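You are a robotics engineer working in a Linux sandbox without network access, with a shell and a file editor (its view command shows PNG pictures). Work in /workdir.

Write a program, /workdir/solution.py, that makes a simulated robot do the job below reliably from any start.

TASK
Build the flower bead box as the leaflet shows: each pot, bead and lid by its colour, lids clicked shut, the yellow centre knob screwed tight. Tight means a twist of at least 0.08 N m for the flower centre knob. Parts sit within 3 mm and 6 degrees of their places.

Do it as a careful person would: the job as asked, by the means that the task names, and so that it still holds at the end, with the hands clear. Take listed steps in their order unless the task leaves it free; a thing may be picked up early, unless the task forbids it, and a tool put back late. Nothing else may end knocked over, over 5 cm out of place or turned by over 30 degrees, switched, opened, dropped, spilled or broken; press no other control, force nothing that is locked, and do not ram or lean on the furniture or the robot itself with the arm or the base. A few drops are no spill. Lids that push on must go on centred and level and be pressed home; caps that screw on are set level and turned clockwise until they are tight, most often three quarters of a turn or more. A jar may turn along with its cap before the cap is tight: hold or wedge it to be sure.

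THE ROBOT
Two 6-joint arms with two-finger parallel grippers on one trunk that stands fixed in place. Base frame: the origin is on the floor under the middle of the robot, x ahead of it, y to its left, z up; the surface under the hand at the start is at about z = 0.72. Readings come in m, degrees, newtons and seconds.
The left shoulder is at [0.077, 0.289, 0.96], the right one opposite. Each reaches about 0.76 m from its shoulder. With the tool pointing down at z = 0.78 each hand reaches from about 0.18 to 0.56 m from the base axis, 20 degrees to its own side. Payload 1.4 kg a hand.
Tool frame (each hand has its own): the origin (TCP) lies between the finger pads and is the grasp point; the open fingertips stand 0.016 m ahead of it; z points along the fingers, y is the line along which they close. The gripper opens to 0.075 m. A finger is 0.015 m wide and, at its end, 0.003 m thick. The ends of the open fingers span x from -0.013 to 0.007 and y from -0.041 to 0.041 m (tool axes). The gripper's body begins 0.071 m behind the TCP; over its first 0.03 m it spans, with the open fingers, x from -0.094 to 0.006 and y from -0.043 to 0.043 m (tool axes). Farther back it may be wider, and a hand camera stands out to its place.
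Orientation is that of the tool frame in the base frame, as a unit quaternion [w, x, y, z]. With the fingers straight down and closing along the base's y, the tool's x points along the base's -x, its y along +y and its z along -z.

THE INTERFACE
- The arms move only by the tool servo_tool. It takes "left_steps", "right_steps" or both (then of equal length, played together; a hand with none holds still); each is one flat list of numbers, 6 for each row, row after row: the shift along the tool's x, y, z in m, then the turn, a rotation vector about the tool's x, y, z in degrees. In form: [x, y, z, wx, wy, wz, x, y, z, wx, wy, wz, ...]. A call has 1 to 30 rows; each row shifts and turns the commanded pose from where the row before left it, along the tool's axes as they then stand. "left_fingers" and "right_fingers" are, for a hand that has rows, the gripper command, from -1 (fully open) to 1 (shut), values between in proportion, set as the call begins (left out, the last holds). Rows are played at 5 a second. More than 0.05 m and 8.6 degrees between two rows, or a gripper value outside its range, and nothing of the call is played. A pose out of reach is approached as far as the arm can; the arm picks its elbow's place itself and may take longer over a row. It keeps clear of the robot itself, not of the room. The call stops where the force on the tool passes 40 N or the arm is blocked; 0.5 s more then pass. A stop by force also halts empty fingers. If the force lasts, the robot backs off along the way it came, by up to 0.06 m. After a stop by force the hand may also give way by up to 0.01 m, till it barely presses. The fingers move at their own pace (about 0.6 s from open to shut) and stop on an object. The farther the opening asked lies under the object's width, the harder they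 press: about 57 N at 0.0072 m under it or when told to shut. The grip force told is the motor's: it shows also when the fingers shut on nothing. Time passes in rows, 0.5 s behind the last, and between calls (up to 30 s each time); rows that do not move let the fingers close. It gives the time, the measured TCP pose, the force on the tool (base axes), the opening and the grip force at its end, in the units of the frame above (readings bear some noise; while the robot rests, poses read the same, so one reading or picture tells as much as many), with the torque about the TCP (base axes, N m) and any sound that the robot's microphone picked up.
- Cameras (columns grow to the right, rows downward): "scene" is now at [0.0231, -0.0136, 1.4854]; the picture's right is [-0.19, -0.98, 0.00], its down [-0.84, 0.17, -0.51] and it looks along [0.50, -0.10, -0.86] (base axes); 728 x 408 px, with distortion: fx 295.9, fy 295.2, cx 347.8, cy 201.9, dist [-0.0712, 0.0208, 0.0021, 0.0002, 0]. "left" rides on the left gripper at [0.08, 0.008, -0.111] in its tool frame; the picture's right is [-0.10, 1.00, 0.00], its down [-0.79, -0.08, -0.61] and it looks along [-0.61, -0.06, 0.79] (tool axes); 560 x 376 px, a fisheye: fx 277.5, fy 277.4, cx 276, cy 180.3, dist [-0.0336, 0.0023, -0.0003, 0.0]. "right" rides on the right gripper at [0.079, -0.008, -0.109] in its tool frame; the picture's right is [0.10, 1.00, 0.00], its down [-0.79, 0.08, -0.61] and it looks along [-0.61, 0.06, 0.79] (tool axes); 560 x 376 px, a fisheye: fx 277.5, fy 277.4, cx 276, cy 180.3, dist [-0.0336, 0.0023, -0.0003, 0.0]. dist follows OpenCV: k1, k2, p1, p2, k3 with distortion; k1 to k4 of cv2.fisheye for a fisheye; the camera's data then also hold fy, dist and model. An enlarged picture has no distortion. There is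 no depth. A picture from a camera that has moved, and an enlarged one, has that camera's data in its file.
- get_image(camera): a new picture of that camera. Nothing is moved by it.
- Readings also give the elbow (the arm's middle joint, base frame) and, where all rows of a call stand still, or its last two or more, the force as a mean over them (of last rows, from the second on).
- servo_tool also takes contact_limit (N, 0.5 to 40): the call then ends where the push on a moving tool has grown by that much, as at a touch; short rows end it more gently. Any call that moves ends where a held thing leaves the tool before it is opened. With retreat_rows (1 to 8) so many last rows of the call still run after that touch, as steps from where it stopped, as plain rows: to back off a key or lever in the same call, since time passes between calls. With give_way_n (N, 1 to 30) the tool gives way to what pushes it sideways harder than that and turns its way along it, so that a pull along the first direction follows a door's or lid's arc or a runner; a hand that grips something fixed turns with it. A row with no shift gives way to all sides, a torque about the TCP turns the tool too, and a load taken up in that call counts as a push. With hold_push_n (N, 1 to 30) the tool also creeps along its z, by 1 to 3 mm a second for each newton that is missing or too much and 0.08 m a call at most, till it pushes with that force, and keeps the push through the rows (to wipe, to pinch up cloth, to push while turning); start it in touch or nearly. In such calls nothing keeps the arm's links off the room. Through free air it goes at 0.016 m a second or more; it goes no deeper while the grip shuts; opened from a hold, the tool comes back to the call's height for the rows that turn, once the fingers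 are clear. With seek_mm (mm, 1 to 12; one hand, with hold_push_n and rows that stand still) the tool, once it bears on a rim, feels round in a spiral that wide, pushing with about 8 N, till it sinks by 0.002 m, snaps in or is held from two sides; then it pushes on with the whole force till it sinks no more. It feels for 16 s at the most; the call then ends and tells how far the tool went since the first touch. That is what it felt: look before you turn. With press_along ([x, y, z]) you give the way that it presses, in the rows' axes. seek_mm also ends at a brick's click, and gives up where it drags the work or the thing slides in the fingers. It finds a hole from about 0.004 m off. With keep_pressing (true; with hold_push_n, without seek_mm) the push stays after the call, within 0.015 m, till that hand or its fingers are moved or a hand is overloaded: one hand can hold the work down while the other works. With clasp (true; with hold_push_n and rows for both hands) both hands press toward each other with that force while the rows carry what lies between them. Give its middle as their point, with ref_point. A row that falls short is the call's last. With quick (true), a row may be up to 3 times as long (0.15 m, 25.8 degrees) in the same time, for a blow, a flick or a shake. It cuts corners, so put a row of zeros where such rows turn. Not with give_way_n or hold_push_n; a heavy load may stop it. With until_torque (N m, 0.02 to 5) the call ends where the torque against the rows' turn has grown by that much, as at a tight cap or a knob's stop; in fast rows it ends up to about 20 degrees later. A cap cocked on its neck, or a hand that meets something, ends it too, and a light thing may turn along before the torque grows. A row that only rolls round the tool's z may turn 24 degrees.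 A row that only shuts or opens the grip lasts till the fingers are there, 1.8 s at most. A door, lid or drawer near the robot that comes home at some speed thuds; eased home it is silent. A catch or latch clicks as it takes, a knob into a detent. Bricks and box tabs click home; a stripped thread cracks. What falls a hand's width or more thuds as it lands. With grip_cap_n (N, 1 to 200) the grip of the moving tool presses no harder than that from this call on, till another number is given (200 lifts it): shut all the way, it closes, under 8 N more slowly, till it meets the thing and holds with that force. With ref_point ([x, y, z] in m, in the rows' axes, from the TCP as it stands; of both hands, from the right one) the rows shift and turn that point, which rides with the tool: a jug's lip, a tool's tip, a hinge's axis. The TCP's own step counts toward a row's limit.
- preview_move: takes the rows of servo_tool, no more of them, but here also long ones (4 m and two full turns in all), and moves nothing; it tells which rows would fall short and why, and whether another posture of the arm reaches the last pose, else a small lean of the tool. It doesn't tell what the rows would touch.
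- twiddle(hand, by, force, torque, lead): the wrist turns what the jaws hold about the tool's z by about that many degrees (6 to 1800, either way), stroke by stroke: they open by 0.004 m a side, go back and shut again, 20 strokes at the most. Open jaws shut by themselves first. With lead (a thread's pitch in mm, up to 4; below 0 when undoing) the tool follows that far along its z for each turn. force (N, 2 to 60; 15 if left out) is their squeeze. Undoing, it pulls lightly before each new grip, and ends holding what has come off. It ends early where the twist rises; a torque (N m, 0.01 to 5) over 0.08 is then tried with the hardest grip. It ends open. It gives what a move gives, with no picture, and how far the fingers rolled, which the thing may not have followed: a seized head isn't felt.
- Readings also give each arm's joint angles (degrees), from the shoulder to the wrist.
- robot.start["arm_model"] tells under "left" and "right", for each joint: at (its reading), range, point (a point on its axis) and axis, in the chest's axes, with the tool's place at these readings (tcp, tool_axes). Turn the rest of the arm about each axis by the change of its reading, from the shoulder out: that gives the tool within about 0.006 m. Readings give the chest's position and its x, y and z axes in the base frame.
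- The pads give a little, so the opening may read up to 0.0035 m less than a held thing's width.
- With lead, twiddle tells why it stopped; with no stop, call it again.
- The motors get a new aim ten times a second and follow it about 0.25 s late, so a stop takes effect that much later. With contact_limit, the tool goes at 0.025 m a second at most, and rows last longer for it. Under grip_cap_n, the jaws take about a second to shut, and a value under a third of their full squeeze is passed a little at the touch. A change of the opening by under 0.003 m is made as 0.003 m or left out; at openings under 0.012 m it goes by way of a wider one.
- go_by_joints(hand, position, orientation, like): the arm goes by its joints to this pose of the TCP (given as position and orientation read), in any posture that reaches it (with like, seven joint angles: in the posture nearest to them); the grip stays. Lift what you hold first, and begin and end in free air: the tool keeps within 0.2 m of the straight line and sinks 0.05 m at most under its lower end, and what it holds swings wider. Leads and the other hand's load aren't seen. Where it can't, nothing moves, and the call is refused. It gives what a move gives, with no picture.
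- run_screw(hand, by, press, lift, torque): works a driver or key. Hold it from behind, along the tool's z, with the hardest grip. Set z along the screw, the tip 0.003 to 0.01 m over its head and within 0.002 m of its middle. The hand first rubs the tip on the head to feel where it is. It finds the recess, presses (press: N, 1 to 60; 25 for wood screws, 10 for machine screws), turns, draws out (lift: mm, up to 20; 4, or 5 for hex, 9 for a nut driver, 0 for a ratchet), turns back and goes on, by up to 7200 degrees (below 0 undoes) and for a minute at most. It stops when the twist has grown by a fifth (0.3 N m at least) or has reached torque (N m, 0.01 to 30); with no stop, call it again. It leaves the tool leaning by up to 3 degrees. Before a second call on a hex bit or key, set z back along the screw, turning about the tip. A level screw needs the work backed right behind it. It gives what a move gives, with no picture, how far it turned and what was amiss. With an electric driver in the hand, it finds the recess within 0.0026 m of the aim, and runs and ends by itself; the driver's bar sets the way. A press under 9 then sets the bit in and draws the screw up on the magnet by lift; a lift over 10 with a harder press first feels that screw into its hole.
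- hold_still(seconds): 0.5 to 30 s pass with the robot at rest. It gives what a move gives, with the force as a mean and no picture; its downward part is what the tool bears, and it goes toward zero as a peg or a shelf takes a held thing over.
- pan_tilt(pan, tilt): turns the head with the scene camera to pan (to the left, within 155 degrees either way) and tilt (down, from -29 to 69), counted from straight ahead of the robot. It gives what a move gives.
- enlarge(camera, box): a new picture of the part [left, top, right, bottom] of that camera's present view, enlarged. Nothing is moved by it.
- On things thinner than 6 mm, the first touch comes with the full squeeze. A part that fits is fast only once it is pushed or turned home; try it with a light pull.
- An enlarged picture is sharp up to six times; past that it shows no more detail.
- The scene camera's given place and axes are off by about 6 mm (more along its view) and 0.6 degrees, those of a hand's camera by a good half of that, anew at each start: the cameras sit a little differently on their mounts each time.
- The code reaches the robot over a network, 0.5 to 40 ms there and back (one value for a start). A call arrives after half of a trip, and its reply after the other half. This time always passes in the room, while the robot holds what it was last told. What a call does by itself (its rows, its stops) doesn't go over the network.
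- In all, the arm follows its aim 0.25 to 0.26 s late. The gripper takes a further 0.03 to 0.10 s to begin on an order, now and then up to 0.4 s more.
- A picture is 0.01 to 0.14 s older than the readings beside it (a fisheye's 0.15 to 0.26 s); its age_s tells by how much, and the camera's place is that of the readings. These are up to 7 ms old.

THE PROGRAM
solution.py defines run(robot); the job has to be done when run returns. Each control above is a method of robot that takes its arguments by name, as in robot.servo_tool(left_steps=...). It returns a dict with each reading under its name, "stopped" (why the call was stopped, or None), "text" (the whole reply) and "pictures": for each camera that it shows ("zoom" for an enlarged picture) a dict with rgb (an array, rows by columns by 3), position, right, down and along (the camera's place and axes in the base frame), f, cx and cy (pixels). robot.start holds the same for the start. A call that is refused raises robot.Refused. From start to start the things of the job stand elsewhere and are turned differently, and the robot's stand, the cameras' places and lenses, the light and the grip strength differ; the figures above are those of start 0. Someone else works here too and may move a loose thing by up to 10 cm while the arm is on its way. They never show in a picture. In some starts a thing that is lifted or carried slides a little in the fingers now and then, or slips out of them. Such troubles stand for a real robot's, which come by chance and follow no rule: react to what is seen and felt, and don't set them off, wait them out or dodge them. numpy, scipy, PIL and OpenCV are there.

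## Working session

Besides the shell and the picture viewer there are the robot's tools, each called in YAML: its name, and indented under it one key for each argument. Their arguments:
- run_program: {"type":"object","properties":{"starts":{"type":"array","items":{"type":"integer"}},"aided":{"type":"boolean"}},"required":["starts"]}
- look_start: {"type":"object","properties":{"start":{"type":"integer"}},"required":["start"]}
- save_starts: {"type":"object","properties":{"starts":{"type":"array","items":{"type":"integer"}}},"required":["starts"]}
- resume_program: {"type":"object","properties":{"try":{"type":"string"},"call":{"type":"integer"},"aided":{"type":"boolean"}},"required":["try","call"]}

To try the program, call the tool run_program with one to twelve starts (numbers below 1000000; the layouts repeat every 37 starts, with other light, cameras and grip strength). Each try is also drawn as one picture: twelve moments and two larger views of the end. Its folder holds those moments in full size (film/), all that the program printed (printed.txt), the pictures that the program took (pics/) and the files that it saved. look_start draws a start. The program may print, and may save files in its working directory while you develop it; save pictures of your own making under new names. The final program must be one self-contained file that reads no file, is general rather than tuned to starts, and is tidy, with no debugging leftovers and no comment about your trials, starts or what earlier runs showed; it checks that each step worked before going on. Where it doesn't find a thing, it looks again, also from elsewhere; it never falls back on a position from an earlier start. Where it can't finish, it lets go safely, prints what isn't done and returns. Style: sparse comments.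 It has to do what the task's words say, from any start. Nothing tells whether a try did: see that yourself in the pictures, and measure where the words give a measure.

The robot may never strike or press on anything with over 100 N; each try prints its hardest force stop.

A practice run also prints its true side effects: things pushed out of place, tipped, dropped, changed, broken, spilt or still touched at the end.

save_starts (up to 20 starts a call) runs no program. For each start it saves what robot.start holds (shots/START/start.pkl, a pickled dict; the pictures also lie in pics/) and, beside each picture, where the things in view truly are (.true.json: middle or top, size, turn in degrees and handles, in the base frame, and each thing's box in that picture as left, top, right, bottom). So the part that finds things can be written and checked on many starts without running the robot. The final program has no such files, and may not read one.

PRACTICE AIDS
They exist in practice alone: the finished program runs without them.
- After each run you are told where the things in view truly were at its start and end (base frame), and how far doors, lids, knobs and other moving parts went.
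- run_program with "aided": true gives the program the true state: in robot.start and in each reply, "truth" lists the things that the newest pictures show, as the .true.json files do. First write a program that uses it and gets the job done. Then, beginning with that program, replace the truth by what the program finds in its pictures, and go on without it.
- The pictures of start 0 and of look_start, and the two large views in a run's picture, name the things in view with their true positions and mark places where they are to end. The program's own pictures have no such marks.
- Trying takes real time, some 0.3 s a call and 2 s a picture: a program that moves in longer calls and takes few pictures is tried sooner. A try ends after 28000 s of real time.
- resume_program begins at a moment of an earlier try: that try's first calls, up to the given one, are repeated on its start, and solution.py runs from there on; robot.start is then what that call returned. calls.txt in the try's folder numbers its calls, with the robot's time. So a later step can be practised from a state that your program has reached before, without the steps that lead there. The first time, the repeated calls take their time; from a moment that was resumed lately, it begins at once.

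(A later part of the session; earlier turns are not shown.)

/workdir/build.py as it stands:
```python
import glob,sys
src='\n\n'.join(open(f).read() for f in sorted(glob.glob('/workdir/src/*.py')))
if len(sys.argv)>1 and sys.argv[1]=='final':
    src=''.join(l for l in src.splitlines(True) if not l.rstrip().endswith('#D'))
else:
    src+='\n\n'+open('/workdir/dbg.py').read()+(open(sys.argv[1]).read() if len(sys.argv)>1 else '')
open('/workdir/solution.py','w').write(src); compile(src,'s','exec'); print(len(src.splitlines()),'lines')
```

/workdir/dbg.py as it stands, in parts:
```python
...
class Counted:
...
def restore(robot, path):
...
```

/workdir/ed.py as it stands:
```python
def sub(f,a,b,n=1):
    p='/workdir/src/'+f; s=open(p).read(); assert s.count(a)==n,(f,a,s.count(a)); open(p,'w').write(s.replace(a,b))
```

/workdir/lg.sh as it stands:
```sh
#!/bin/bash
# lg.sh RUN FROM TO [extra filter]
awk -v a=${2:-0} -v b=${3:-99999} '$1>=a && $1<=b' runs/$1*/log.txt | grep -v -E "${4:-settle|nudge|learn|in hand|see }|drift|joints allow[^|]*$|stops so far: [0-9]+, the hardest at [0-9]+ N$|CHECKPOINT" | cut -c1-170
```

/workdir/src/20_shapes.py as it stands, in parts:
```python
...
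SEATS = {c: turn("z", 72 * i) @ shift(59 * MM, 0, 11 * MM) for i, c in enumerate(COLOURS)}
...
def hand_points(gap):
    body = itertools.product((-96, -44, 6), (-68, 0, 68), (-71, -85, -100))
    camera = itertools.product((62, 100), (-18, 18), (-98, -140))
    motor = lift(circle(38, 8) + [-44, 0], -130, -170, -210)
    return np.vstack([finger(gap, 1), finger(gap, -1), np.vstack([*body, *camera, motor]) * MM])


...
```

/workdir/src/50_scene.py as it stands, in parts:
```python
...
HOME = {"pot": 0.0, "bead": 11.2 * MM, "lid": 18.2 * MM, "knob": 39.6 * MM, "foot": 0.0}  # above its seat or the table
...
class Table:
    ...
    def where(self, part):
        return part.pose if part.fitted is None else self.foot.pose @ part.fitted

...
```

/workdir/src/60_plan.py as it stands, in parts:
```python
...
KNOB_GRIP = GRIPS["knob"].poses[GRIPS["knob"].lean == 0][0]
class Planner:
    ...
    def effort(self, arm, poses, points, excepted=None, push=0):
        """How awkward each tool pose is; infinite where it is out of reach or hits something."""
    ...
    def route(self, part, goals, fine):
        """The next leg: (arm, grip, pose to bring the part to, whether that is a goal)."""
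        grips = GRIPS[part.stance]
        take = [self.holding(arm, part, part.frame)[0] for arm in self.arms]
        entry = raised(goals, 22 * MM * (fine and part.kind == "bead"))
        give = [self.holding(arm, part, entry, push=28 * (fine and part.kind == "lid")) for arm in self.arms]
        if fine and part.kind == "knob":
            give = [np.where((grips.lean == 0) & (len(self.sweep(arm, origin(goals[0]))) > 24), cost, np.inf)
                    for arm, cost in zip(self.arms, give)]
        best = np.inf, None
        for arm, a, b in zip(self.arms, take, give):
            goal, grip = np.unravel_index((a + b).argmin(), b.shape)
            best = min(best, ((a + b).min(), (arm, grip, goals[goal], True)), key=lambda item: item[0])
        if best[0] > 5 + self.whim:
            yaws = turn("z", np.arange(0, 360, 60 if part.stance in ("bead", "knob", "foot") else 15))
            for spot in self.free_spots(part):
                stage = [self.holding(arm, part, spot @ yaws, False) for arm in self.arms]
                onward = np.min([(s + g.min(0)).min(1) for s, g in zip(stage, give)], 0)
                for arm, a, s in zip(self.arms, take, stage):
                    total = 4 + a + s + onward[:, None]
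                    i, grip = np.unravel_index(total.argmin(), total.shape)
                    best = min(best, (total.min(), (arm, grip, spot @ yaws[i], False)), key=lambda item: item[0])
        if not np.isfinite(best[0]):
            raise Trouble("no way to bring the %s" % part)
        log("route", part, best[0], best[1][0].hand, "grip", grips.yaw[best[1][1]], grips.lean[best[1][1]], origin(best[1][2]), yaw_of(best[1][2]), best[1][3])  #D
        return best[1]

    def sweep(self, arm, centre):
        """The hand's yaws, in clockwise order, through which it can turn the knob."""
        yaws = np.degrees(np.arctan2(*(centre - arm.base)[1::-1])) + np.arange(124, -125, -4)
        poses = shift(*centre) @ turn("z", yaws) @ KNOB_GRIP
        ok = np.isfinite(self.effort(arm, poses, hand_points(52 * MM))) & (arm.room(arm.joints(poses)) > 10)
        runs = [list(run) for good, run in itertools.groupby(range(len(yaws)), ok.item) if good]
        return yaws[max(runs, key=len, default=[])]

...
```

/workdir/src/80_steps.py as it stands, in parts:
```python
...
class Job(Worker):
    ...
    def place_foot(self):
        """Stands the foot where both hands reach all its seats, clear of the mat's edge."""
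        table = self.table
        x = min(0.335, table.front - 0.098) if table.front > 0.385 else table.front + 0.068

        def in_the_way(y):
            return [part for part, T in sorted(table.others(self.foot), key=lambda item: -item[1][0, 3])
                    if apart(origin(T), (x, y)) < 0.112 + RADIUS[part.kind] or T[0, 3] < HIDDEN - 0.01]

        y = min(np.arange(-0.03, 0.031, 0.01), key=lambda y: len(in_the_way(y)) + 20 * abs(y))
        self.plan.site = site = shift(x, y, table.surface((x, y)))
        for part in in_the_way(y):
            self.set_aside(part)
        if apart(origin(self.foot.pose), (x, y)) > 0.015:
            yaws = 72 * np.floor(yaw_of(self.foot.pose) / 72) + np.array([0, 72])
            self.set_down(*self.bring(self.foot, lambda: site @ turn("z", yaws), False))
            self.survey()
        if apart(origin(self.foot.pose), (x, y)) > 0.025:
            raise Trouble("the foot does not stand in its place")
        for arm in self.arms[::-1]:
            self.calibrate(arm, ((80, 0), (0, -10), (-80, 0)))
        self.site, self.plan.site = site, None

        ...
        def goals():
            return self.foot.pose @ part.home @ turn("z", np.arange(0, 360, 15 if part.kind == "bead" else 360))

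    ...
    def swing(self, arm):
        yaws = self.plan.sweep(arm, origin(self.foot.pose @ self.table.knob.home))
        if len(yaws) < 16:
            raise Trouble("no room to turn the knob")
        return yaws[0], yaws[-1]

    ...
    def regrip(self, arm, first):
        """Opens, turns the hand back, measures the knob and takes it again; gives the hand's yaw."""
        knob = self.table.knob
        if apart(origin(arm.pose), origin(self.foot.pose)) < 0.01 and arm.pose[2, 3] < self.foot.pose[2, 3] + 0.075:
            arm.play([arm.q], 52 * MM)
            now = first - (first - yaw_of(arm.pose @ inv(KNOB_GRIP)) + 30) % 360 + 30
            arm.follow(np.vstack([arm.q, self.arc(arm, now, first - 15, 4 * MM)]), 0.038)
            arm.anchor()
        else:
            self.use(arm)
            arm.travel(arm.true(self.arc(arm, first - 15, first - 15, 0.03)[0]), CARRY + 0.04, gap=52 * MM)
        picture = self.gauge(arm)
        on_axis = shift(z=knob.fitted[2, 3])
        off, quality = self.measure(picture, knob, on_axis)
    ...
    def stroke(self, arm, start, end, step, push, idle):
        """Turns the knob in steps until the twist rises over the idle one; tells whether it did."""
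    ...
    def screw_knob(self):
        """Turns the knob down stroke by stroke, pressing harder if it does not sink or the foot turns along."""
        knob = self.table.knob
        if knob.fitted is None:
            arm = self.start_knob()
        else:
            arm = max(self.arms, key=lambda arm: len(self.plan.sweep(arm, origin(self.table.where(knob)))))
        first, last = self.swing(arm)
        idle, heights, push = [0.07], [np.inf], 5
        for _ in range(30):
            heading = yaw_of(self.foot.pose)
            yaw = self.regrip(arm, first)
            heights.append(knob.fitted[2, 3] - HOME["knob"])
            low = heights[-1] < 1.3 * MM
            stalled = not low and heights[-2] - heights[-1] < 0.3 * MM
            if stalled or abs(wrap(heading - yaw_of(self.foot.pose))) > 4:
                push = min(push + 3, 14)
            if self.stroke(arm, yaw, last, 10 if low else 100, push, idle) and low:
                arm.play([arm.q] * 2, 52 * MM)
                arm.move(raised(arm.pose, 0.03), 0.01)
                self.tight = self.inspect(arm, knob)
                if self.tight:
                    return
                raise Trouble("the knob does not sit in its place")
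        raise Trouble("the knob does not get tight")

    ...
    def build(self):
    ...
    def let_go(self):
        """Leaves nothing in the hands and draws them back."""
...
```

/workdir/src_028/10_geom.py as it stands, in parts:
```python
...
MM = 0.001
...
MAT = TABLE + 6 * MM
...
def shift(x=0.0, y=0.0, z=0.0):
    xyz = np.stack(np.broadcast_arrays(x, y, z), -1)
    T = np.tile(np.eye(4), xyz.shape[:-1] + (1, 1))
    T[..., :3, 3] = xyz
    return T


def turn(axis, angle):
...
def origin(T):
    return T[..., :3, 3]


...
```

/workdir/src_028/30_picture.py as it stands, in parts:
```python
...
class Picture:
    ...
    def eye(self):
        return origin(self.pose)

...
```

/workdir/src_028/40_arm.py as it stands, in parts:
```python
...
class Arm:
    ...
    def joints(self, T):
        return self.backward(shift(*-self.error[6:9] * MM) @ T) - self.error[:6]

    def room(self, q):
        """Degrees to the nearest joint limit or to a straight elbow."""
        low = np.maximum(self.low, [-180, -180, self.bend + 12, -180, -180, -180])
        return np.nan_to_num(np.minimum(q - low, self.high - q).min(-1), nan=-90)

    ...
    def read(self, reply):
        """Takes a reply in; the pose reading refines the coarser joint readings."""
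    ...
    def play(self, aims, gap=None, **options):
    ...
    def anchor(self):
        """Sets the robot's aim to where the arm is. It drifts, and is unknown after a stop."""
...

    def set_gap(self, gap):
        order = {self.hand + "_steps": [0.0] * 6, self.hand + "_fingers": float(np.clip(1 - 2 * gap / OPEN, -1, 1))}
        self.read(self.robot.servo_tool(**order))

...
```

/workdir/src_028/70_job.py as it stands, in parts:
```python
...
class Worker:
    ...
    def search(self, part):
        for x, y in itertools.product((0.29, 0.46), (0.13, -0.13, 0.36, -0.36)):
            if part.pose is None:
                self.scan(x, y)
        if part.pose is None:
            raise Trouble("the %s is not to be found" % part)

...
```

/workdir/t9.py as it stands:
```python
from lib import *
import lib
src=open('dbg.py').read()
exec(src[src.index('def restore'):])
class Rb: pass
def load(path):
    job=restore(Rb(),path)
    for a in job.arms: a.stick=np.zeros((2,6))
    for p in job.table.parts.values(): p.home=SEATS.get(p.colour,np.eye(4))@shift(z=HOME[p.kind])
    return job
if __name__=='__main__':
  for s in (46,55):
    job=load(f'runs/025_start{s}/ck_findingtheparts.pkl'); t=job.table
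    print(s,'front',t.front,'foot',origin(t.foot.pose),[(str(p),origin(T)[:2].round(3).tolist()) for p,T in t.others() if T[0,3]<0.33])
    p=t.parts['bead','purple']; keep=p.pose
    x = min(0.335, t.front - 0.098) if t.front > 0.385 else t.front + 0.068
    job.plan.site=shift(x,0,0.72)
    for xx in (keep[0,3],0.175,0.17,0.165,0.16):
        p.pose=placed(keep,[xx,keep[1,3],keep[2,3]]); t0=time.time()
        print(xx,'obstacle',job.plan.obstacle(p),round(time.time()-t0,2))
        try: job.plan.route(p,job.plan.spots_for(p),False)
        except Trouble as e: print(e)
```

```bash
cd /workdir && cat > drv9.py <<'E'

T0 = time.time()
PUSH = None
def run(robot):
    now = robot.start
    robot = Counted(robot)
    job = restore(robot, '/workdir/runs/028_start85/ck_theorangelid.pkl')
    for p in job.table.parts.values(): p.home = SEATS.get(p.colour, np.eye(4)) @ shift(z=HOME[p.kind])
    arm = job.arms[1]
    now = robot.hold_still(seconds=0.5)
    for a in job.arms: a.read(now)
    arm.anchor()
    knob = job.table.knob; knob.fitted = shift(z=46 * MM)
    try:
        if PUSH is None:
            job.plan.arms = job.arms = [arm]
            job.build()
        else:
            first, last = job.swing(arm)
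            for k in range(4):
                yaw = job.regrip(arm, first); print(PUSH, round(knob.fitted[2, 3] * 1e3, 2))
                if k < 3: job.stroke(arm, yaw, last, 100, PUSH, [0.07])
            arm.set_gap(52 * MM)
    except Exception:
        print(traceback.format_exc()[-900:])
    print(''.join(l for l in open('log.txt') if re.search('KNOB|FITTED|turn|again', l))[:2500])
    job.let_go()
E
python3 build.py drv9.py
```

```text
1824 lines
```

resume_program:
  try: "028_start85"
  call: 969
  aided: true

```text
start 85: the program ran to its end; ended at 1861 s after 308 calls; force stops 2, the hardest at 40 N; side effects: none; picture: runs/029_start85/film.png
truly, at the start (base frame, m): flower box foot middle [0.476, -0.13, 0.751], turned -90.0 degrees; round bead middle [0.359, 0.043, 0.734], turned -103.0 degrees; petal pot middle [0.391, 0.157, 0.738], turned 153.0 degrees; petal pot middle [0.485, 0.196, 0.738], turned -50.0 degrees; round bead middle [0.32, -0.319, 0.728], turned -175.0 degrees; round bead middle [0.385, -0.245, 0.734], turned -90.0 degrees; petal pot middle [0.482, 0.105, 0.738], turned 162.0 degrees; petal pot middle [0.483, 0.007, 0.738], turned -111.0 degrees; round bead middle [0.385, -0.015, 0.734], turned -90.0 degrees; petal pot middle [0.399, 0.239, 0.738], turned -80.0 degrees; round bead middle [0.422, 0.076, 0.734], turned -162.0 degrees; petal lid middle [0.399, -0.357, 0.738], turned -75.0 degrees; petal lid middle [0.485, -0.462, 0.738], turned -125.0 degrees; petal lid middle [0.489, -0.284, 0.738], turned -100.0 degrees; petal lid middle [0.49, -0.373, 0.738], turned -65.0 degrees; petal lid middle [0.399, -0.438, 0.738], turned -110.0 degrees
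truly, at the end (base frame, m): flower box foot middle [0.432, -0.005, 0.751], turned -90.0 degrees; round bead middle [0.484, -0.006, 0.749], turned -104.0 degrees; petal pot middle [0.443, -0.055, 0.749], turned -162.0 degrees; petal pot middle [0.443, 0.045, 0.749], turned -18.0 degrees; round bead middle [0.445, -0.061, 0.749], turned -143.0 degrees; round bead middle [0.379, -0.039, 0.749], turned 148.0 degrees; petal pot middle [0.479, -0.005, 0.749], turned -90.0 degrees; petal pot middle [0.384, 0.026, 0.749], turned 53.0 degrees; round bead middle [0.38, 0.03, 0.749], turned 82.0 degrees; petal pot middle [0.384, -0.035, 0.749], turned 126.0 degrees; round bead middle [0.445, 0.051, 0.749], turned 147.0 degrees; petal lid middle [0.479, -0.005, 0.767], turned -89.0 degrees; petal lid middle [0.443, -0.055, 0.767], turned -163.0 degrees; petal lid middle [0.384, -0.035, 0.767], turned 126.0 degrees; petal lid middle [0.384, 0.026, 0.767], turned 52.0 degrees; petal lid middle [0.443, 0.045, 0.767], turned -18.0 degrees
354 KNOB 0.805 [ 0.0782 -0.1958 45.2704] 0.112 -0.673
1363   turn 105.0 0.74 0.05 [1.0, 0.6, 5.3]
1368 KNOB 0.84 [-0.241  -0.2083 45.7999] 0.789 -0.669
1381   turn 105.0 0.64 0.05 [0.6, 0.6, 7.0]
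1385 KNOB 0.863 [ 0.0106 -0.1812 45.0398] 0.25 -0.623
1396   turn 105.0 0.84 0.09 [3.2, 1.6, 9.0]
1401 KNOB 0.821 [ 0.1001 -0.1587 44.5961] 0.486 -0.643
1413   turn 105.0 0.79 0.08 [1.5, 1.2, 8.6]
1418 KNOB 0.82 [-0.2333 -0.2051 44.8959] 0.527 -0.639
1428   turn 105.0 0.97 0.06 [0.4, 0.2, 11.3]
1433 KNOB 0.837 [-0.1007 -0.2348 44.5628] 0.603 -0.634
1443   turn 105.0 0.8 0.07 [-0.8, -0.1, 11.3]
1447 KNOB 0.859 [-0.3294 -0.0948 44.7567] 0.911 -0.634
1457   turn 105.0 0.77 0.02 [-3.5, -3.9, 14.5]
1462 KNOB 0.837 [ 0.048  -0.1717 43.8014] 0.311 -0.63
1471   turn 105.0 0.87 0.08 [-1.1, -0.9, 13.9]
1476 KNOB 0.856 [-0.2554 -0.1618 44.0596] 0.884 -0.711
1485   turn 105.0 0.63 0.05 [0.7, -0.4, 13.7]
1490 KNOB 0.873 [-0.113  -0.3153 43.643 ] 0.565 -0.747
1501   turn 105.0 0.68 0.06 [-3.6, -2.4, 12.5]
1505 KNOB 0.835 [-0.1655 -0.3059 43.598 ] 0.654 -0.717
1515   turn 105.0 0.81 0.0 [1.5, 0.9, 13.9]
1520 KNOB 0.847 [-0.243  -0.2102 43.3969] 0.653 -0.751
1531   turn 105.0 0.83 0.05 [2.7, 1.3, 14.4]
1536 KNOB 0.875 [-0.3558 -0.1953 43.3919] 1.3 -0.747
1548   turn 105.0 0.72 0.01 [-2.5, -1.5, 13.6]
1553 KNOB 0.879 [-0.2099 -0.1867 42.9054] 0.805 -0.757
1562   turn 105.0 0.65 0.03 [-3.6, -1.9, 14.2]
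1567 KNOB 0.85 [-0.1828 -0.3051 42.6198] 0.356 -0.761
1578   turn 105.0 0.83 0.1 [-1.1, -1.9, 14.6]
1583 KNOB 0.863 [-0.2786 -0.3058 42.7358] 0.564 -0.814
1593   turn 105.0 0.77 0.05 [-0.6, -1.5, 14.0]
1597 KNOB 0.852 [-0.4953 -0.2489 42.8059] 0.394 -0.828
1610   turn 105.0 0.71 0.07 [0.8, 1.1, 14.0]
1614 KNOB 0.871 [-0.5056 -0.2574 42.4463] 1.018 -0.767
1624   turn 105.0 0.68 0.05 [-3.2, -2.7, 13.2]
1629 KNOB 0.85 [-0.4881 -0.22   42.4932] 0.487 -0.826
1641   turn 106.0 0.42 0.07 [-2.6, -0.7, 13.7]
1646 KNOB 0.861 [-0.7467 -0.2052 42.5291] 1.274 -0.802
1654   turn 105.0 0.94 0.03 [-0.2, 0.1, 14.3]
1673 KNOB 0.902 [-0.3442 -0.2158 42.0357] 0.883 -0.958
1682   turn 105.0 1.1 0.07 [4.5, 1.4, 7.5]
1687 KNOB 0.879 [-0.2064 -0.2304 41.0718] 0.186 -0.791
1699   turn 105.0 0.79 0.05 [1.8, 1.2, 5.3]
1704 KNOB 0.904 [-0.3978 -0.2931 41.4509] 0.327 -0.804
1715   turn 105.0 0.97 0.08 [0.1, 0.0, 9.2]
1719 KNOB 0.887 [-0.7272 -0.1776 41.7068] 0.825 -0.771
1729   turn 105.0 0.97 0.06 [-2.4, -1.6, 10.7]
1734 KNOB 0.909 [-0.7748 -0.1998 41.5761] 1.256 -0.805
1743   turn 106.0 0.7 0.06 [-2.8, -1.4,
```

```bash
cd /workdir && ./lg.sh 029_start85 1640 1900 "learn|see |in hand|nudge|settle" | cut -c1-170 | head -70; ./lg.sh 029_start85 1646 1662 "learn" | cut -c1-170; cat > t11.py <<'E'
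from t9 import *
job=load('runs/028_start85/ck_theorangelid.pkl'); t=job.table
for x in (0.31,0.335,0.40,0.415,0.432,0.445):
  for y in (-0.03,0,0.03):
    c=np.array([x,y,0.726+0.0396]); print(x,y,[(len(s),s[[0,-1]].round() if len(s) else 0) for s in (job.plan.sweep(a,c) for a in job.arms)])
a=job.arms[1]; c=np.array([0.432,0,0.7656])
yaws = np.degrees(np.arctan2(*(c - a.base)[1::-1])) + np.arange(124, -125, -12)
q=a.joints(shift(*c) @ turn("z", yaws) @ KNOB_GRIP); print(np.c_[yaws,q,a.room(q)].round(1),a.low,a.high,a.bend,a.error)
E
python3 t11.py
```

```text
1641   turn 106.0 0.42 0.07 [-2.6, -0.7, 13.7]
1646 KNOB 0.861 [-0.7467 -0.2052 42.5291] 1.274 -0.802
1654   turn 105.0 0.94 0.03 [-0.2, 0.1, 14.3]
1655    REPLY stopped in row 2 (right hand): the force on the tool passed its limit at 40 N (the readings are from after the stop); the commanded pose is now the measured
1655 TROUBLE stopped in row 2 (right hand): the force on the tool passed its limit at 40 N (the readings are from after the stop); the commanded pose is now the measured 
1655 STEP the knob real 2880 cpu 16
1666   foot at [ 0.4328 -0.0014  0.7267] -1.099 0.821
1666 STEP the knob real 2898 cpu 18
1673 KNOB 0.902 [-0.3442 -0.2158 42.0357] 0.883 -0.958
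1682   turn 105.0 1.1 0.07 [4.5, 1.4, 7.5]
1687 KNOB 0.879 [-0.2064 -0.2304 41.0718] 0.186 -0.791
1699   turn 105.0 0.79 0.05 [1.8, 1.2, 5.3]
1704 KNOB 0.904 [-0.3978 -0.2931 41.4509] 0.327 -0.804
1715   turn 105.0 0.97 0.08 [0.1, 0.0, 9.2]
1719 KNOB 0.887 [-0.7272 -0.1776 41.7068] 0.825 -0.771
1729   turn 105.0 0.97 0.06 [-2.4, -1.6, 10.7]
1734 KNOB 0.909 [-0.7748 -0.1998 41.5761] 1.256 -0.805
1743   turn 106.0 0.7 0.06 [-2.8, -1.4, 13.2]
1748 KNOB 0.896 [-0.5981 -0.1659 41.0356] 0.847 -0.802
1762   turn 105.0 0.74 0.0 [-4.2, -3.3, 13.4]
1767 KNOB 0.893 [-0.7878 -0.2807 41.1667] 1.184 -0.832
1777   turn 106.0 0.68 0.11 [-1.7, -1.9, 13.3]
1781 KNOB 0.905 [-0.6916 -0.1981 40.9562] 1.136 -0.85
1792   turn 105.0 0.7 0.05 [-3.1, -2.0, 14.8]
1796 KNOB 0.878 [-0.3443 -0.3042 40.246 ] 1.26 -0.826
1808   turn 43.0 0.75 0.07 [-0.9, 0.0, 12.4]
1809   turn 51.0 0.52 0.07 [-6.8, -5.8, 13.3]
1811   turn 60.0 0.8 0.04 [-1.6, -2.2, 14.2]
1812   turn 69.0 0.54 0.07 [-1.9, -1.0, 13.3]
1814   turn 78.0 0.72 0.03 [-2.1, -1.2, 12.8]
1815   turn 87.0 0.74 0.05 [0.3, -0.6, 13.0]
1817   turn 96.0 0.93 0.1 [1.4, 0.5, 14.2]
1818   turn 105.0 1.32 0.14 [1.2, 1.4, 13.8]
1819    REPLY stopped in row 2 (right hand): the force on the tool passed its limit at 40 N (the readings are from after the stop); the commanded pose is now the measured
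1819 TROUBLE stopped in row 2 (right hand): the force on the tool passed its limit at 40 N (the readings are from after the stop); the commanded pose is now the measured 
1819 STEP the knob real 3224 cpu 24
1830   foot at [ 0.4336 -0.0015  0.7259] -0.953 0.812
1830 STEP the knob real 3243 cpu 26
1838 KNOB 0.912 [-0.2104 -0.2618 39.7918] 1.02 -1.131
1846   turn 43.0 1.48 0.2 [1.3, 0.2, 5.7]
1848   turn 51.0 2.21 0.34 [2.4, 2.2, 5.2]
1849   again 2.11 0.32 0.07
1852 FITTED yellow knob 0.888 [-0.24 -0.13  0.19] [ 0.2 -0.1 29.5]
1646   see foot p20 q 0.826 [431.5  -0.1 727.3] yaw -0.8 tilt 0.3
1646   see fitted yellow knob p20 q 0.861 [431.   -0.2 769.8] yaw -0.4 tilt 1.6
1646 KNOB 0.861 [-0.7467 -0.2052 42.5291] 1.274 -0.802
1649     settle [-1.5  0.2 -1.5  0.2  0.4  0.6]
1654   turn 105.0 0.94 0.03 [-0.2, 0.1, 14.3]
1655    REPLY stopped in row 2 (right hand): the force on the tool passed its limit at 40 N (the readings are from after the stop); the commanded pose is now the measured
1655 TROUBLE stopped in row 2 (right hand): the force on the tool passed its limit at 40 N (the readings are from after the stop); the commanded pose is now the measured 
1655 STEP the knob real 2880 cpu 16
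0.31 -0.03 [(57, array([  55., -169.])), (57, array([159., -65.]))]
0.31 0 [(57, array([  58., -166.])), (57, array([162., -62.]))]
0.31 0.03 [(57, array([  61., -163.])), (57, array([165., -59.]))]
0.335 -0.03 [(56, array([  58., -162.])), (57, array([156., -68.]))]
0.335 0 [(57, array([  61., -163.])), (57, array([159., -65.]))]
0.335 0.03 [(57, array([  64., -160.])), (57, array([162., -62.]))]
0.4 -0.03 [(19, array([ -84., -156.])), (57, array([150., -74.]))]
0.4 0 [(56, array([  67., -153.])), (57, array([153., -71.]))]
0.4 0.03 [(57, array([  70., -154.])), (56, array([152., -68.]))]
0.415 -0.03 [(14, array([-103., -155.])), (57, array([149., -75.]))]
0.415 0 [(56, array([  68., -152.])), (57, array([152., -72.]))]
0.415 0.03 [(57, array([  71., -153.])), (18, array([ -1., -69.]))]
0.432 -0.03 [(9, array([-122., -154.])), (57, array([148., -76.]))]
0.432 0 [(17, array([ -87., -151.])), (22, array([147.,  63.]))]
0.432 0.03 [(56, array([  72., -148.])), (12, array([150., 106.]))]
0.445 -0.03 [(6, array([-133., -153.])), (57, array([147., -77.]))]
0.445 0 [(12, array([70., 26.])), (16, array([-14., -74.]))]
0.445 0.03 [(21, array([ -67., -147.])), (9, array([-39., -71.]))]
[[ 162.9   43.4   50.9   76.    55.3   91.  -120.5   -2.5]
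 [ 150.9   43.9   52.8   72.4   57.    91.  -108.1    9.9]
 [ 138.9   44.1   55.    68.2   58.9   91.   -95.9   22.1]
 [ 126.9   44.1   57.3   63.7   61.1   91.   -83.9   26.9]
 [ 114.9   43.8   59.8   58.9   63.4   91.   -72.1   24.6]
 [ 102.9   43.4   62.4   53.9   65.9   91.   -60.5   22.1]
 [  90.9   42.8   65.    48.8   68.3   91.   -49.1   19.7]
 [  78.9   42.1   67.5   44.    70.7   91.   -37.9   17.3]
 [  66.9   41.2   69.7   39.6   72.9   91.   -26.7   13.9]
 [  54.9   40.3   71.4   36.2   74.6   91.   -15.7   10.5]
 [  42.9   39.3   72.3   34.4   75.5   91.    -4.6    8.7]
 [  30.9   38.3   72.1   34.7   75.4   91.     6.4    8.9]
 [  18.9   37.3   71.    36.9   74.2   91.    17.4   11.2]
 [   6.9   36.4   69.2   40.6   72.4   91.    28.5   14.8]
 [  -5.1   35.6   66.9   45.1   70.2   91.    39.6   17.8]
 [ -17.1   34.9   64.4   50.    67.8   91.    50.9   20.2]
 [ -29.1   34.3   61.8   55.1   65.3   91.    62.4   22.7]
 [ -41.1   33.9   59.2   60.1   62.9   91.    74.    25.1]
 [ -53.1   33.7   56.8   64.8   60.6   91.    85.8   27.4]
 [ -65.1   33.8   54.4   69.3   58.4   91.    97.8   20.2]
 [ -77.1   34.1   52.3   73.3   56.5   91.   110.1    7.9]] [-148.  -88.    2.  -88.    2. -118.] [173. 118. 175.  88. 178. 118.] 13.727180150524163 [-0.6001  0.1631  0.0066 -2.3186 -0.9509  0.457  -4.8066  2.2377  1.8863 -0.1052 -0.1201 -0.1786]
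```

```bash
cd /workdir && python3 - <<'E'
from ed import sub
sub('60_plan.py','''            give = [np.where((grips.lean == 0) & (len(self.sweep(arm, origin(goals[0]))) > 24), cost, np.inf)
                    for arm, cost in zip(self.arms, give)]
''','''            swings = [len(self.sweep(arm, origin(goals[0]))) for arm in self.arms]
            give = [np.where((grips.lean == 0) & (n > 16), cost + (60 - n) / 5, np.inf) for n, cost in zip(swings, give)]
''')
sub('60_plan.py','''hand_points(52 * MM))) & (arm.room(arm.joints(poses)) > 10)''','''hand_points(52 * MM))) & (arm.room(arm.joints(poses)) > 8.5)''')
sub('80_steps.py','''        y = min(np.arange(-0.03, 0.031, 0.01), key=lambda y: len(in_the_way(y)) + 20 * abs(y))
''','''        def trouble_at(y):
            swing = max(len(self.plan.sweep(arm, np.array([x + 0.01, y, MAT + HOME["knob"]]))) for arm in self.arms)
            return len(in_the_way(y)) + 20 * abs(y) + 3 * (swing < 40)

        y = min(np.arange(-0.03, 0.031, 0.01), key=trouble_at)
''')
sub('80_steps.py','''        if len(yaws) < 16:''','''        if len(yaws) < 12:''')
sub('80_steps.py','''            arm.play([arm.q], 52 * MM)
            now =''','''            arm.ease(52 * MM)
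            now =''')
sub('80_steps.py','''                arm.play([arm.q] * 2, 52 * MM)
''','''                arm.ease(52 * MM)
''')
sub('40_arm.py','''    def set_gap(self, gap):''','''    def ease(self, gap):
        """Stops pushing, then opens."""
        self.play([self.q] * 2)
        self.set_gap(gap)

    def set_gap(self, gap):''')
sub('80_steps.py','''        idle, heights, push = [0.07], [np.inf], 5
''','''        idle, heights, push, turned = [0.07], [], 5, 0
''')
sub('80_steps.py','''            stalled = not low and heights[-2] - heights[-1] < 0.3 * MM
''','''            stalled = not low and turned > 400 and heights[0] - heights[-1] < 0.5 * MM
            turned += yaw - last
''')
E
python3 t11.py | head -18; sed -n '/def swing/,/def undone/p' src/80_steps.py
```

```text
0.31 -0.03 [(58, array([  59., -169.])), (58, array([159., -69.]))]
0.31 0 [(58, array([  62., -166.])), (58, array([162., -66.]))]
0.31 0.03 [(58, array([  65., -163.])), (58, array([165., -63.]))]
0.335 -0.03 [(58, array([  62., -166.])), (58, array([156., -72.]))]
0.335 0 [(58, array([  65., -163.])), (58, array([159., -69.]))]
0.335 0.03 [(58, array([  68., -160.])), (58, array([162., -66.]))]
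0.4 -0.03 [(20, array([ -84., -160.])), (57, array([150., -74.]))]
0.4 0 [(57, array([  67., -157.])), (57, array([153., -71.]))]
0.4 0.03 [(57, array([  70., -154.])), (57, array([156., -68.]))]
0.415 -0.03 [(15, array([-103., -159.])), (57, array([149., -75.]))]
0.415 0 [(57, array([  68., -156.])), (57, array([152., -72.]))]
0.415 0.03 [(57, array([  71., -153.])), (18, array([155.,  87.]))]
0.432 -0.03 [(10, array([-122., -158.])), (57, array([148., -76.]))]
0.432 0 [(18, array([ -87., -155.])), (23, array([151.,  63.]))]
0.432 0.03 [(57, array([  72., -152.])), (13, array([154., 106.]))]
0.445 -0.03 [(7, array([-133., -157.])), (57, array([147., -77.]))]
0.445 0 [(13, array([-106., -154.])), (16, array([150.,  90.]))]
0.445 0.03 [(22, array([ -67., -151.])), (9, array([153., 121.]))]
    def swing(self, arm):
        yaws = self.plan.sweep(arm, origin(self.foot.pose @ self.table.knob.home))
        if len(yaws) < 12:
            raise Trouble("no room to turn the knob")
        return yaws[0], yaws[-1]

    def start_knob(self):
        """Sets the knob on the stud and gives it a first turn; gives the arm that holds it."""
        knob = self.table.knob
        arm, _ = self.bring(knob, lambda: self.foot.pose @ knob.home @ turn("z", np.arange(0, 360, 12)), True)
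        first, last = self.swing(arm)
        self.insert(arm, first - 10 - yaw_of(self.foot.pose) - yaw_of(arm.grip) + yaw_of(KNOB_GRIP))
        knob.fitted, arm.load = inv(self.foot.pose) @ arm.pose @ arm.held, None
        arm.follow(self.arc(arm, first - 10, last), 0.035, push=5)
        return arm

    def arc(self, arm, start, end, over=0.0):
        centre = origin(self.foot.pose @ shift(z=self.table.knob.fitted[2, 3] + over))
        return arm.joints(shift(*centre) @ turn("z", np.linspace(start, end, int(abs(start - end) / 3) + 2)) @ KNOB_GRIP)

    def regrip(self, arm, first):
        """Opens, turns the hand back, measures the knob and takes it again; gives the hand's yaw."""
        knob = self.table.knob
        if apart(origin(arm.pose), origin(self.foot.pose)) < 0.01 and arm.pose[2, 3] < self.foot.pose[2, 3] + 0.075:
            arm.ease(52 * MM)
            now = first - (first - yaw_of(arm.pose @ inv(KNOB_GRIP)) + 30) % 360 + 30
            arm.follow(np.vstack([arm.q, self.arc(arm, now, first - 15, 4 * MM)]), 0.038)
            arm.anchor()
        else:
            self.use(arm)
            arm.travel(arm.true(self.arc(arm, first - 15, first - 15, 0.03)[0]), CARRY + 0.04, gap=52 * MM)
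        picture = self.gauge(arm)
        on_axis = shift(z=knob.fitted[2, 3])
        off, quality = self.measure(picture, knob, on_axis)
        log("KNOB", quality, origin(on_axis @ off) * 1e3, tilt_of(off), yaw_of(self.foot.pose))  #D
        if quality < 0.55 or apart(origin(off), (0, 0)) > 3 * MM or tilt_of(off) > 4:
            if self.askew:  # seen twice: only then is it safe to lift
                knob.fitted, knob.pose = None, self.foot.pose @ on_axis @ off
            self.askew = not self.askew
            raise Trouble("the knob does not sit on the stud")
        self.askew = False
        knob.fitted = on_axis @ shift(z=off[2, 3]) @ turn("z", yaw_of(off))
        yaw = first - (first - yaw_of(self.foot.pose @ knob.fitted)) % 36
        goal = arm.true(self.arc(arm, yaw, yaw)[0])
        arm.move(raised(goal, 1.5 * MM), 0.03)
        arm.settle(raised(goal, MM), within=1.6 * MM, tilt=2, tries=5)
        arm.shut(SQUEEZE["knob"])
        if abs(arm.gap - 30.5 * MM) > 4 * MM:
            raise Trouble("the fingers did not close on the knob")
        return yaw

    def stroke(self, arm, start, end, step, push, idle):
        """Turns the knob in steps until the twist rises over the idle one; tells whether it did."""
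        stops = np.linspace(start, end, int((start - end) / step) + 2)
        for start, end in zip(stops, stops[1:]):
            arm.follow(self.arc(arm, start, end), 0.038, push=push)
            twist = arm.reply[arm.hand + "_moment"][2]
            log("  turn", arm.q[5].round(), (arm.aim - arm.q)[5].round(2), twist, arm.reply[arm.hand + "_wrist_force"])  #D
            if twist - np.median(idle) > TWIST:
                arm.play([arm.aim] * 5)
                log("  again", (arm.aim - arm.q)[5].round(2), arm.reply[arm.hand + "_moment"][2], np.median(idle))  #D
                if arm.reply[arm.hand + "_moment"][2] - np.median(idle) > 0.85 * TWIST:
                    return True
            elif twist - np.median(idle) < TWIST / 2.5:
                idle.append(twist)
        return False

    def screw_knob(self):
        """Turns the knob down stroke by stroke, pressing harder if it does not sink or the foot turns along."""
        knob = self.table.knob
        if knob.fitted is None:
            arm = self.start_knob()
        else:
            arm = max(self.arms, key=lambda arm: len(self.plan.sweep(arm, origin(self.table.where(knob)))))
        first, last = self.swing(arm)
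        idle, heights, push, turned = [0.07], [], 5, 0
        for _ in range(30):
            heading = yaw_of(self.foot.pose)
            yaw = self.regrip(arm, first)
            heights.append(knob.fitted[2, 3] - HOME["knob"])
            low = heights[-1] < 1.3 * MM
            stalled = not low and turned > 400 and heights[0] - heights[-1] < 0.5 * MM
            turned += yaw - last
            if stalled or abs(wrap(heading - yaw_of(self.foot.pose))) > 4:
                push = min(push + 3, 14)
            if self.stroke(arm, yaw, last, 10 if low else 100, push, idle) and low:
                arm.ease(52 * MM)
                arm.move(raised(arm.pose, 0.03), 0.01)
                self.tight = self.inspect(arm, knob)
                if self.tight:
                    return
                raise Trouble("the knob does not sit in its place")
        raise Trouble("the knob does not get tight")

    def undone(self):
```

```bash
cd /workdir && for f in $(grep -l "STRIP TEST" runs/*/log.txt); do echo $f; awk '/STRIP TEST/{f=1} f' $f | grep -E "strip|REPLY|see foot" | cut -c1-110 | awk 'NR%3==1' | head -10; done 2>/dev/null | head -60; for r in runs/028_start* runs/025_start*; do echo $r $(grep -E "again|FITTED yellow" $r/log.txt | cut -d' ' -f2- | tr '\n' '|'); done
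```

```text
runs/023_start0/log.txt
1614    REPLY right joints allow a turn about the tool's z of: [220.0, -20.0]
1618    REPLY right joints allow a turn about the tool's z of: [220.0, -20.0]
1621   strip -93.8 1.55 0.2 [-1.8, -3.0, 13.3]
1624   strip -89.7 1.45 0.13 [1.4, 1.6, 13.4]
1626   strip -86.4 2.17 0.29 [-1.2, -0.8, 12.7]
1629   strip -82.4 2.13 0.31 [-1.7, -2.3, 12.2]
1632   strip -78.4 2.02 0.28 [-1.3, -3.6, 12.4]
1634   strip -75.0 2.53 0.3 [-0.4, -1.1, 11.7]
1637   strip -71.2 2.6 0.38 [1.1, 0.9, 12.0]
1640   strip -67.6 2.86 0.41 [1.9, -0.3, 12.7]
runs/023_start11/log.txt
2019    REPLY right joints allow a turn about the tool's z of: [210.0, -20.0]
2022    REPLY right joints allow a turn about the tool's z of: [220.0, -20.0]
2025    REPLY right joints allow a turn about the tool's z of: [220.0, -20.0]
2038    REPLY right joints allow a turn about the tool's z of: [120.0, -120.0]
runs/023_start4/log.txt
1452    REPLY right joints allow a turn about the tool's z of: [220.0, -20.0]
1455    REPLY right joints allow a turn about the tool's z of: [200.0, -30.0]
1460    REPLY right joints allow a turn about the tool's z of: [200.0, -40.0]
1463    REPLY right joints allow a turn about the tool's z of: [200.0, -40.0]
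1466    REPLY right joints allow a turn about the tool's z of: [190.0, -50.0]
1469    REPLY right joints allow a turn about the tool's z of: [190.0, -50.0]
1471    REPLY right joints allow a turn about the tool's z of: [190.0, -50.0]
1474    REPLY right joints allow a turn about the tool's z of: [180.0, -60.0]
1477    REPLY right joints allow a turn about the tool's z of: [180.0, -60.0]
1479    REPLY right joints allow a turn about the tool's z of: [170.0, -70.0]
runs/023_start6/log.txt
1759    REPLY right joints allow a turn about the tool's z of: [210.0, -20.0]
1762    REPLY right joints allow a turn about the tool's z of: [220.0, -20.0]
1767    REPLY right joints allow a turn about the tool's z of: [210.0, -20.0]
1770    REPLY right joints allow a turn about the tool's z of: [210.0, -30.0]
1772    REPLY right joints allow a turn about the tool's z of: [210.0, -30.0]
1775    REPLY right joints allow a turn about the tool's z of: [200.0, -30.0]
1778    REPLY right joints allow a turn about the tool's z of: [200.0, -40.0]
1780    REPLY right joints allow a turn about the tool's z of: [190.0, -40.0]
1783    REPLY right joints allow a turn about the tool's z of: [190.0, -50.0]
1786    REPLY right joints allow a turn about the tool's z of: [190.0, -50.0]
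runs/028_start42 again 2.48 0.3 0.08|FITTED yellow knob 0.863 [-0.37 -0.96 -0.26] [-0.3 0.5 -4. ]|
runs/028_start45 again 2.22 0.33 0.09|FITTED yellow knob 0.901 [ 0.11 -1.06 -0.1 ] [0.3 0.8 4. ]|
runs/028_start46 again 2.71 0.39 0.085|FITTED yellow knob 0.879 [-0.96 -0.28 0.02] [-0.6 1. 28.8]|
runs/028_start55 again -2.91 0.53 0.07|FITTED yellow knob 0.896 [-0.79 -0.99 0.21] [-0.8 0.5 33.4]|
runs/028_start75 again 2.19 0.33 0.07|FITTED yellow knob 0.91 [ 0.68 -0.71 -0.97] [-0.4 0.2 30.3]|
runs/028_start77 again 2.18 0.28 0.09|FITTED yellow knob 0.889 [ 0.01 -1.07 0.22] [ 0.5 0.8 10.7]|
runs/028_start80 again 2.46 0.34 0.07|FITTED yellow knob 0.845 [ 0.7 -0.57 -0.5 ] [-0.2 0.7 26.2]|
runs/028_start81 again 2.21 0.38 0.09|FITTED yellow knob 0.888 [1.18 0.3 0.01] [-0.4 -0. -2. ]|
runs/028_start83 again 2.54 0.41 0.08|FITTED yellow knob 0.893 [-0.77 -0.07 -1.12] [-0.9 -1. 28.1]|
runs/028_start84 again 2.74 0.42 0.08|FITTED yellow knob 0.915 [ 0.58 -0.44 -0.54] [-0.2 0.1 10. ]|
runs/028_start85
runs/028_start92 again -2.71 0.4 0.06|FITTED yellow knob 0.916 [-0.9 0.29 0.4 ] [ 0.5 1.3 31.3]|
runs/025_start38 again 2.39 0.35 0.075|FITTED yellow knob 0.882 [ 0.65 -1.01 -0.26] [-0.2 0.9 15. ]|
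runs/025_start39 again 2.35 0.34 0.08|FITTED yellow knob 0.896 [ 0.9 -0.37 -0.14] [-0.2 -0.2 11.1]|
runs/025_start42 again 2.62 0.36 0.09|FITTED yellow knob 0.882 [-0.96 -0.34 -0.31] [ 0.9 0.1 29.8]|
runs/025_start45 again 2.84 0.36 0.085|FITTED yellow knob 0.906 [-0.18 -0.85 -0.19] [ 0.2 0.6 21. ]|
runs/025_start46
runs/025_start50 again 2.28 0.37 0.06|FITTED yellow knob 0.848 [ 0.34 -1.23 0.05] [-0.2 0.6 -4.9]|
runs/025_start51 again 2.54 0.41 0.08|FITTED yellow knob 0.892 [ 1.06 -0.41 -0.23] [-0.2 -0.1 14.6]|
runs/025_start52 again 2.06 0.34 0.08|FITTED yellow knob 0.818 [ 0.57 1.06 -0.17] [-0. -0.2 6.3]|
runs/025_start53 again 1.86 0.21 0.08| again 2.18 0.35 0.08|FITTED yellow knob 0.893 [-0.3 1.03 -0.28] [0.2 0.1 0.4]|
runs/025_start54 again 1.83 0.3 0.07|FITTED yellow knob 0.892 [ 0.8 -0.55 -0.12] [-0.5 0.6 34.1]|
runs/025_start55
runs/025_start56 again 1.7 0.21 0.07| again 2.14 0.27 0.07|FITTED yellow knob 0.86 [ 0.9 -0.83 0.12] [-0.3 0.6 21.4]|
```

```bash
cd /workdir && python3 - <<'E'
from ed import sub
sub('60_plan.py','''        ok = np.isfinite(self.effort(arm, poses, hand_points(52 * MM))) & (arm.room(arm.joints(poses)) > 8.5)''','''        roll = np.abs(arm.joints(poses)[:, 5])
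        ok = np.isfinite(self.effort(arm, poses, hand_points(52 * MM))) & (roll < arm.high[5] - 10)''')
sub('80_steps.py','np.array([x + 0.01, y, MAT','np.array([x + 0.015, y, MAT')
E
python3 t11.py | head -18; python3 build.py final; grep -nE "\blog\(|\bshow\(|time\.|T0|checkpoint|keep_picture|note_reply|#D|\.last\b" solution.py; python3 - <<'E'
import ast,re
src=open('/workdir/solution.py').read()
t=ast.parse(src)
names=set()
for n in ast.walk(t):
    if isinstance(n,(ast.FunctionDef,ast.ClassDef)): names.add(n.name)
    if isinstance(n,ast.Assign):
        for x in n.targets:
            for y in ast.walk(x):
                if isinstance(y,ast.Name): names.add(y.id)
                if isinstance(y,ast.Attribute): names.add(y.attr)
    if isinstance(n,(ast.Import,ast.ImportFrom)):
        for a in n.names: names.add(a.asname or a.name)
print([n for n in names if len(re.findall(r'\b%s\b'%n,src))<2])
print(max(map(len,src.splitlines())), sum(len(l)>120 for l in src.splitlines()))
E
```

```text
0.31 -0.03 [(57, array([  55., -169.])), (57, array([159., -65.]))]
0.31 0 [(57, array([  58., -166.])), (57, array([162., -62.]))]
0.31 0.03 [(57, array([  61., -163.])), (57, array([165., -59.]))]
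0.335 -0.03 [(56, array([  58., -162.])), (57, array([156., -68.]))]
0.335 0 [(57, array([  61., -163.])), (57, array([159., -65.]))]
0.335 0.03 [(57, array([  64., -160.])), (57, array([162., -62.]))]
0.4 -0.03 [(19, array([ -84., -156.])), (57, array([150., -74.]))]
0.4 0 [(56, array([  67., -153.])), (57, array([153., -71.]))]
0.4 0.03 [(57, array([  70., -154.])), (56, array([152., -68.]))]
0.415 -0.03 [(14, array([-103., -155.])), (57, array([149., -75.]))]
0.415 0 [(56, array([  68., -152.])), (57, array([152., -72.]))]
0.415 0.03 [(57, array([  71., -153.])), (18, array([ -1., -69.]))]
0.432 -0.03 [(9, array([-122., -154.])), (57, array([148., -76.]))]
0.432 0 [(17, array([ -87., -151.])), (22, array([147.,  63.]))]
0.432 0.03 [(56, array([  72., -148.])), (12, array([150., 106.]))]
0.445 -0.03 [(6, array([-133., -153.])), (57, array([147., -77.]))]
0.445 0 [(12, array([70., 26.])), (16, array([-14., -74.]))]
0.445 0.03 [(21, array([ -67., -147.])), (9, array([-39., -71.]))]
1724 lines
414:        for sigma in np.geomspace(first, 1, int(np.log(first) / 0.45) + 2):
737:        beyond = 0.14 * np.log(np.expm1(np.maximum(np.abs(change), 0.03) / RESPONSE / 0.14))
['__str__']
124 8
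```

```bash
cd /workdir && python3 - <<'E'
from ed import sub
sub('60_plan.py','''        roll = np.abs(arm.joints(poses)[:, 5])
        ok = np.isfinite(self.effort(arm, poses, hand_points(52 * MM))) & (roll < arm.high[5] - 10)''','''        ok = np.isfinite(self.effort(arm, poses, hand_points(52 * MM))) & (arm.room(arm.joints(poses)) > 10)''')
E
awk 'length>120 && !/#D$/ {print FILENAME": "FNR": "$0}' src/*.py; python3 build.py drv3.py
```

```text
src/20_shapes.py: 59:         ends = self.fixed if abs(eye[2]) > 2 * self.half else np.vstack([self.ends[2], moved(self.ends[2], turn("x", 180))])
src/50_scene.py: 134:                     best = misses.sum(), T @ turn("z", np.angle(way, deg=True)), np.where(misses < 0.03, nearest, np.nan)
src/60_plan.py: 12:         styles = ((18 * MM, 0, 0), (9 * MM, shallow, 5))  # spare opening, height and cost: the second is for tight spots
src/60_plan.py: 83:             costs = [self.effort(arm, part.frame @ grips.poses, grips.points, [part, *near[:n + 1]]) for arm in self.arms]
src/60_plan.py: 92:         for other, T in table.others(part) + [(table.foot, self.site)] * (self.site is not None and part.kind != "foot"):
src/60_plan.py: 124:             give = [np.where((grips.lean == 0) & (n > 16), cost + (60 - n) / 5, np.inf) for n, cost in zip(swings, give)]
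src/70_job.py: 7: BEAD_POSES = [np.eye(4)] + [turn("z", a) @ turn("y", b) for b in (30, 60, 90) for a in range(0, 360 if b < 90 else 180, 12)]
src/80_steps.py: 202:         return arm.joints(shift(*centre) @ turn("z", np.linspace(start, end, int(abs(start - end) / 3) + 2)) @ KNOB_GRIP)
1838 lines
```

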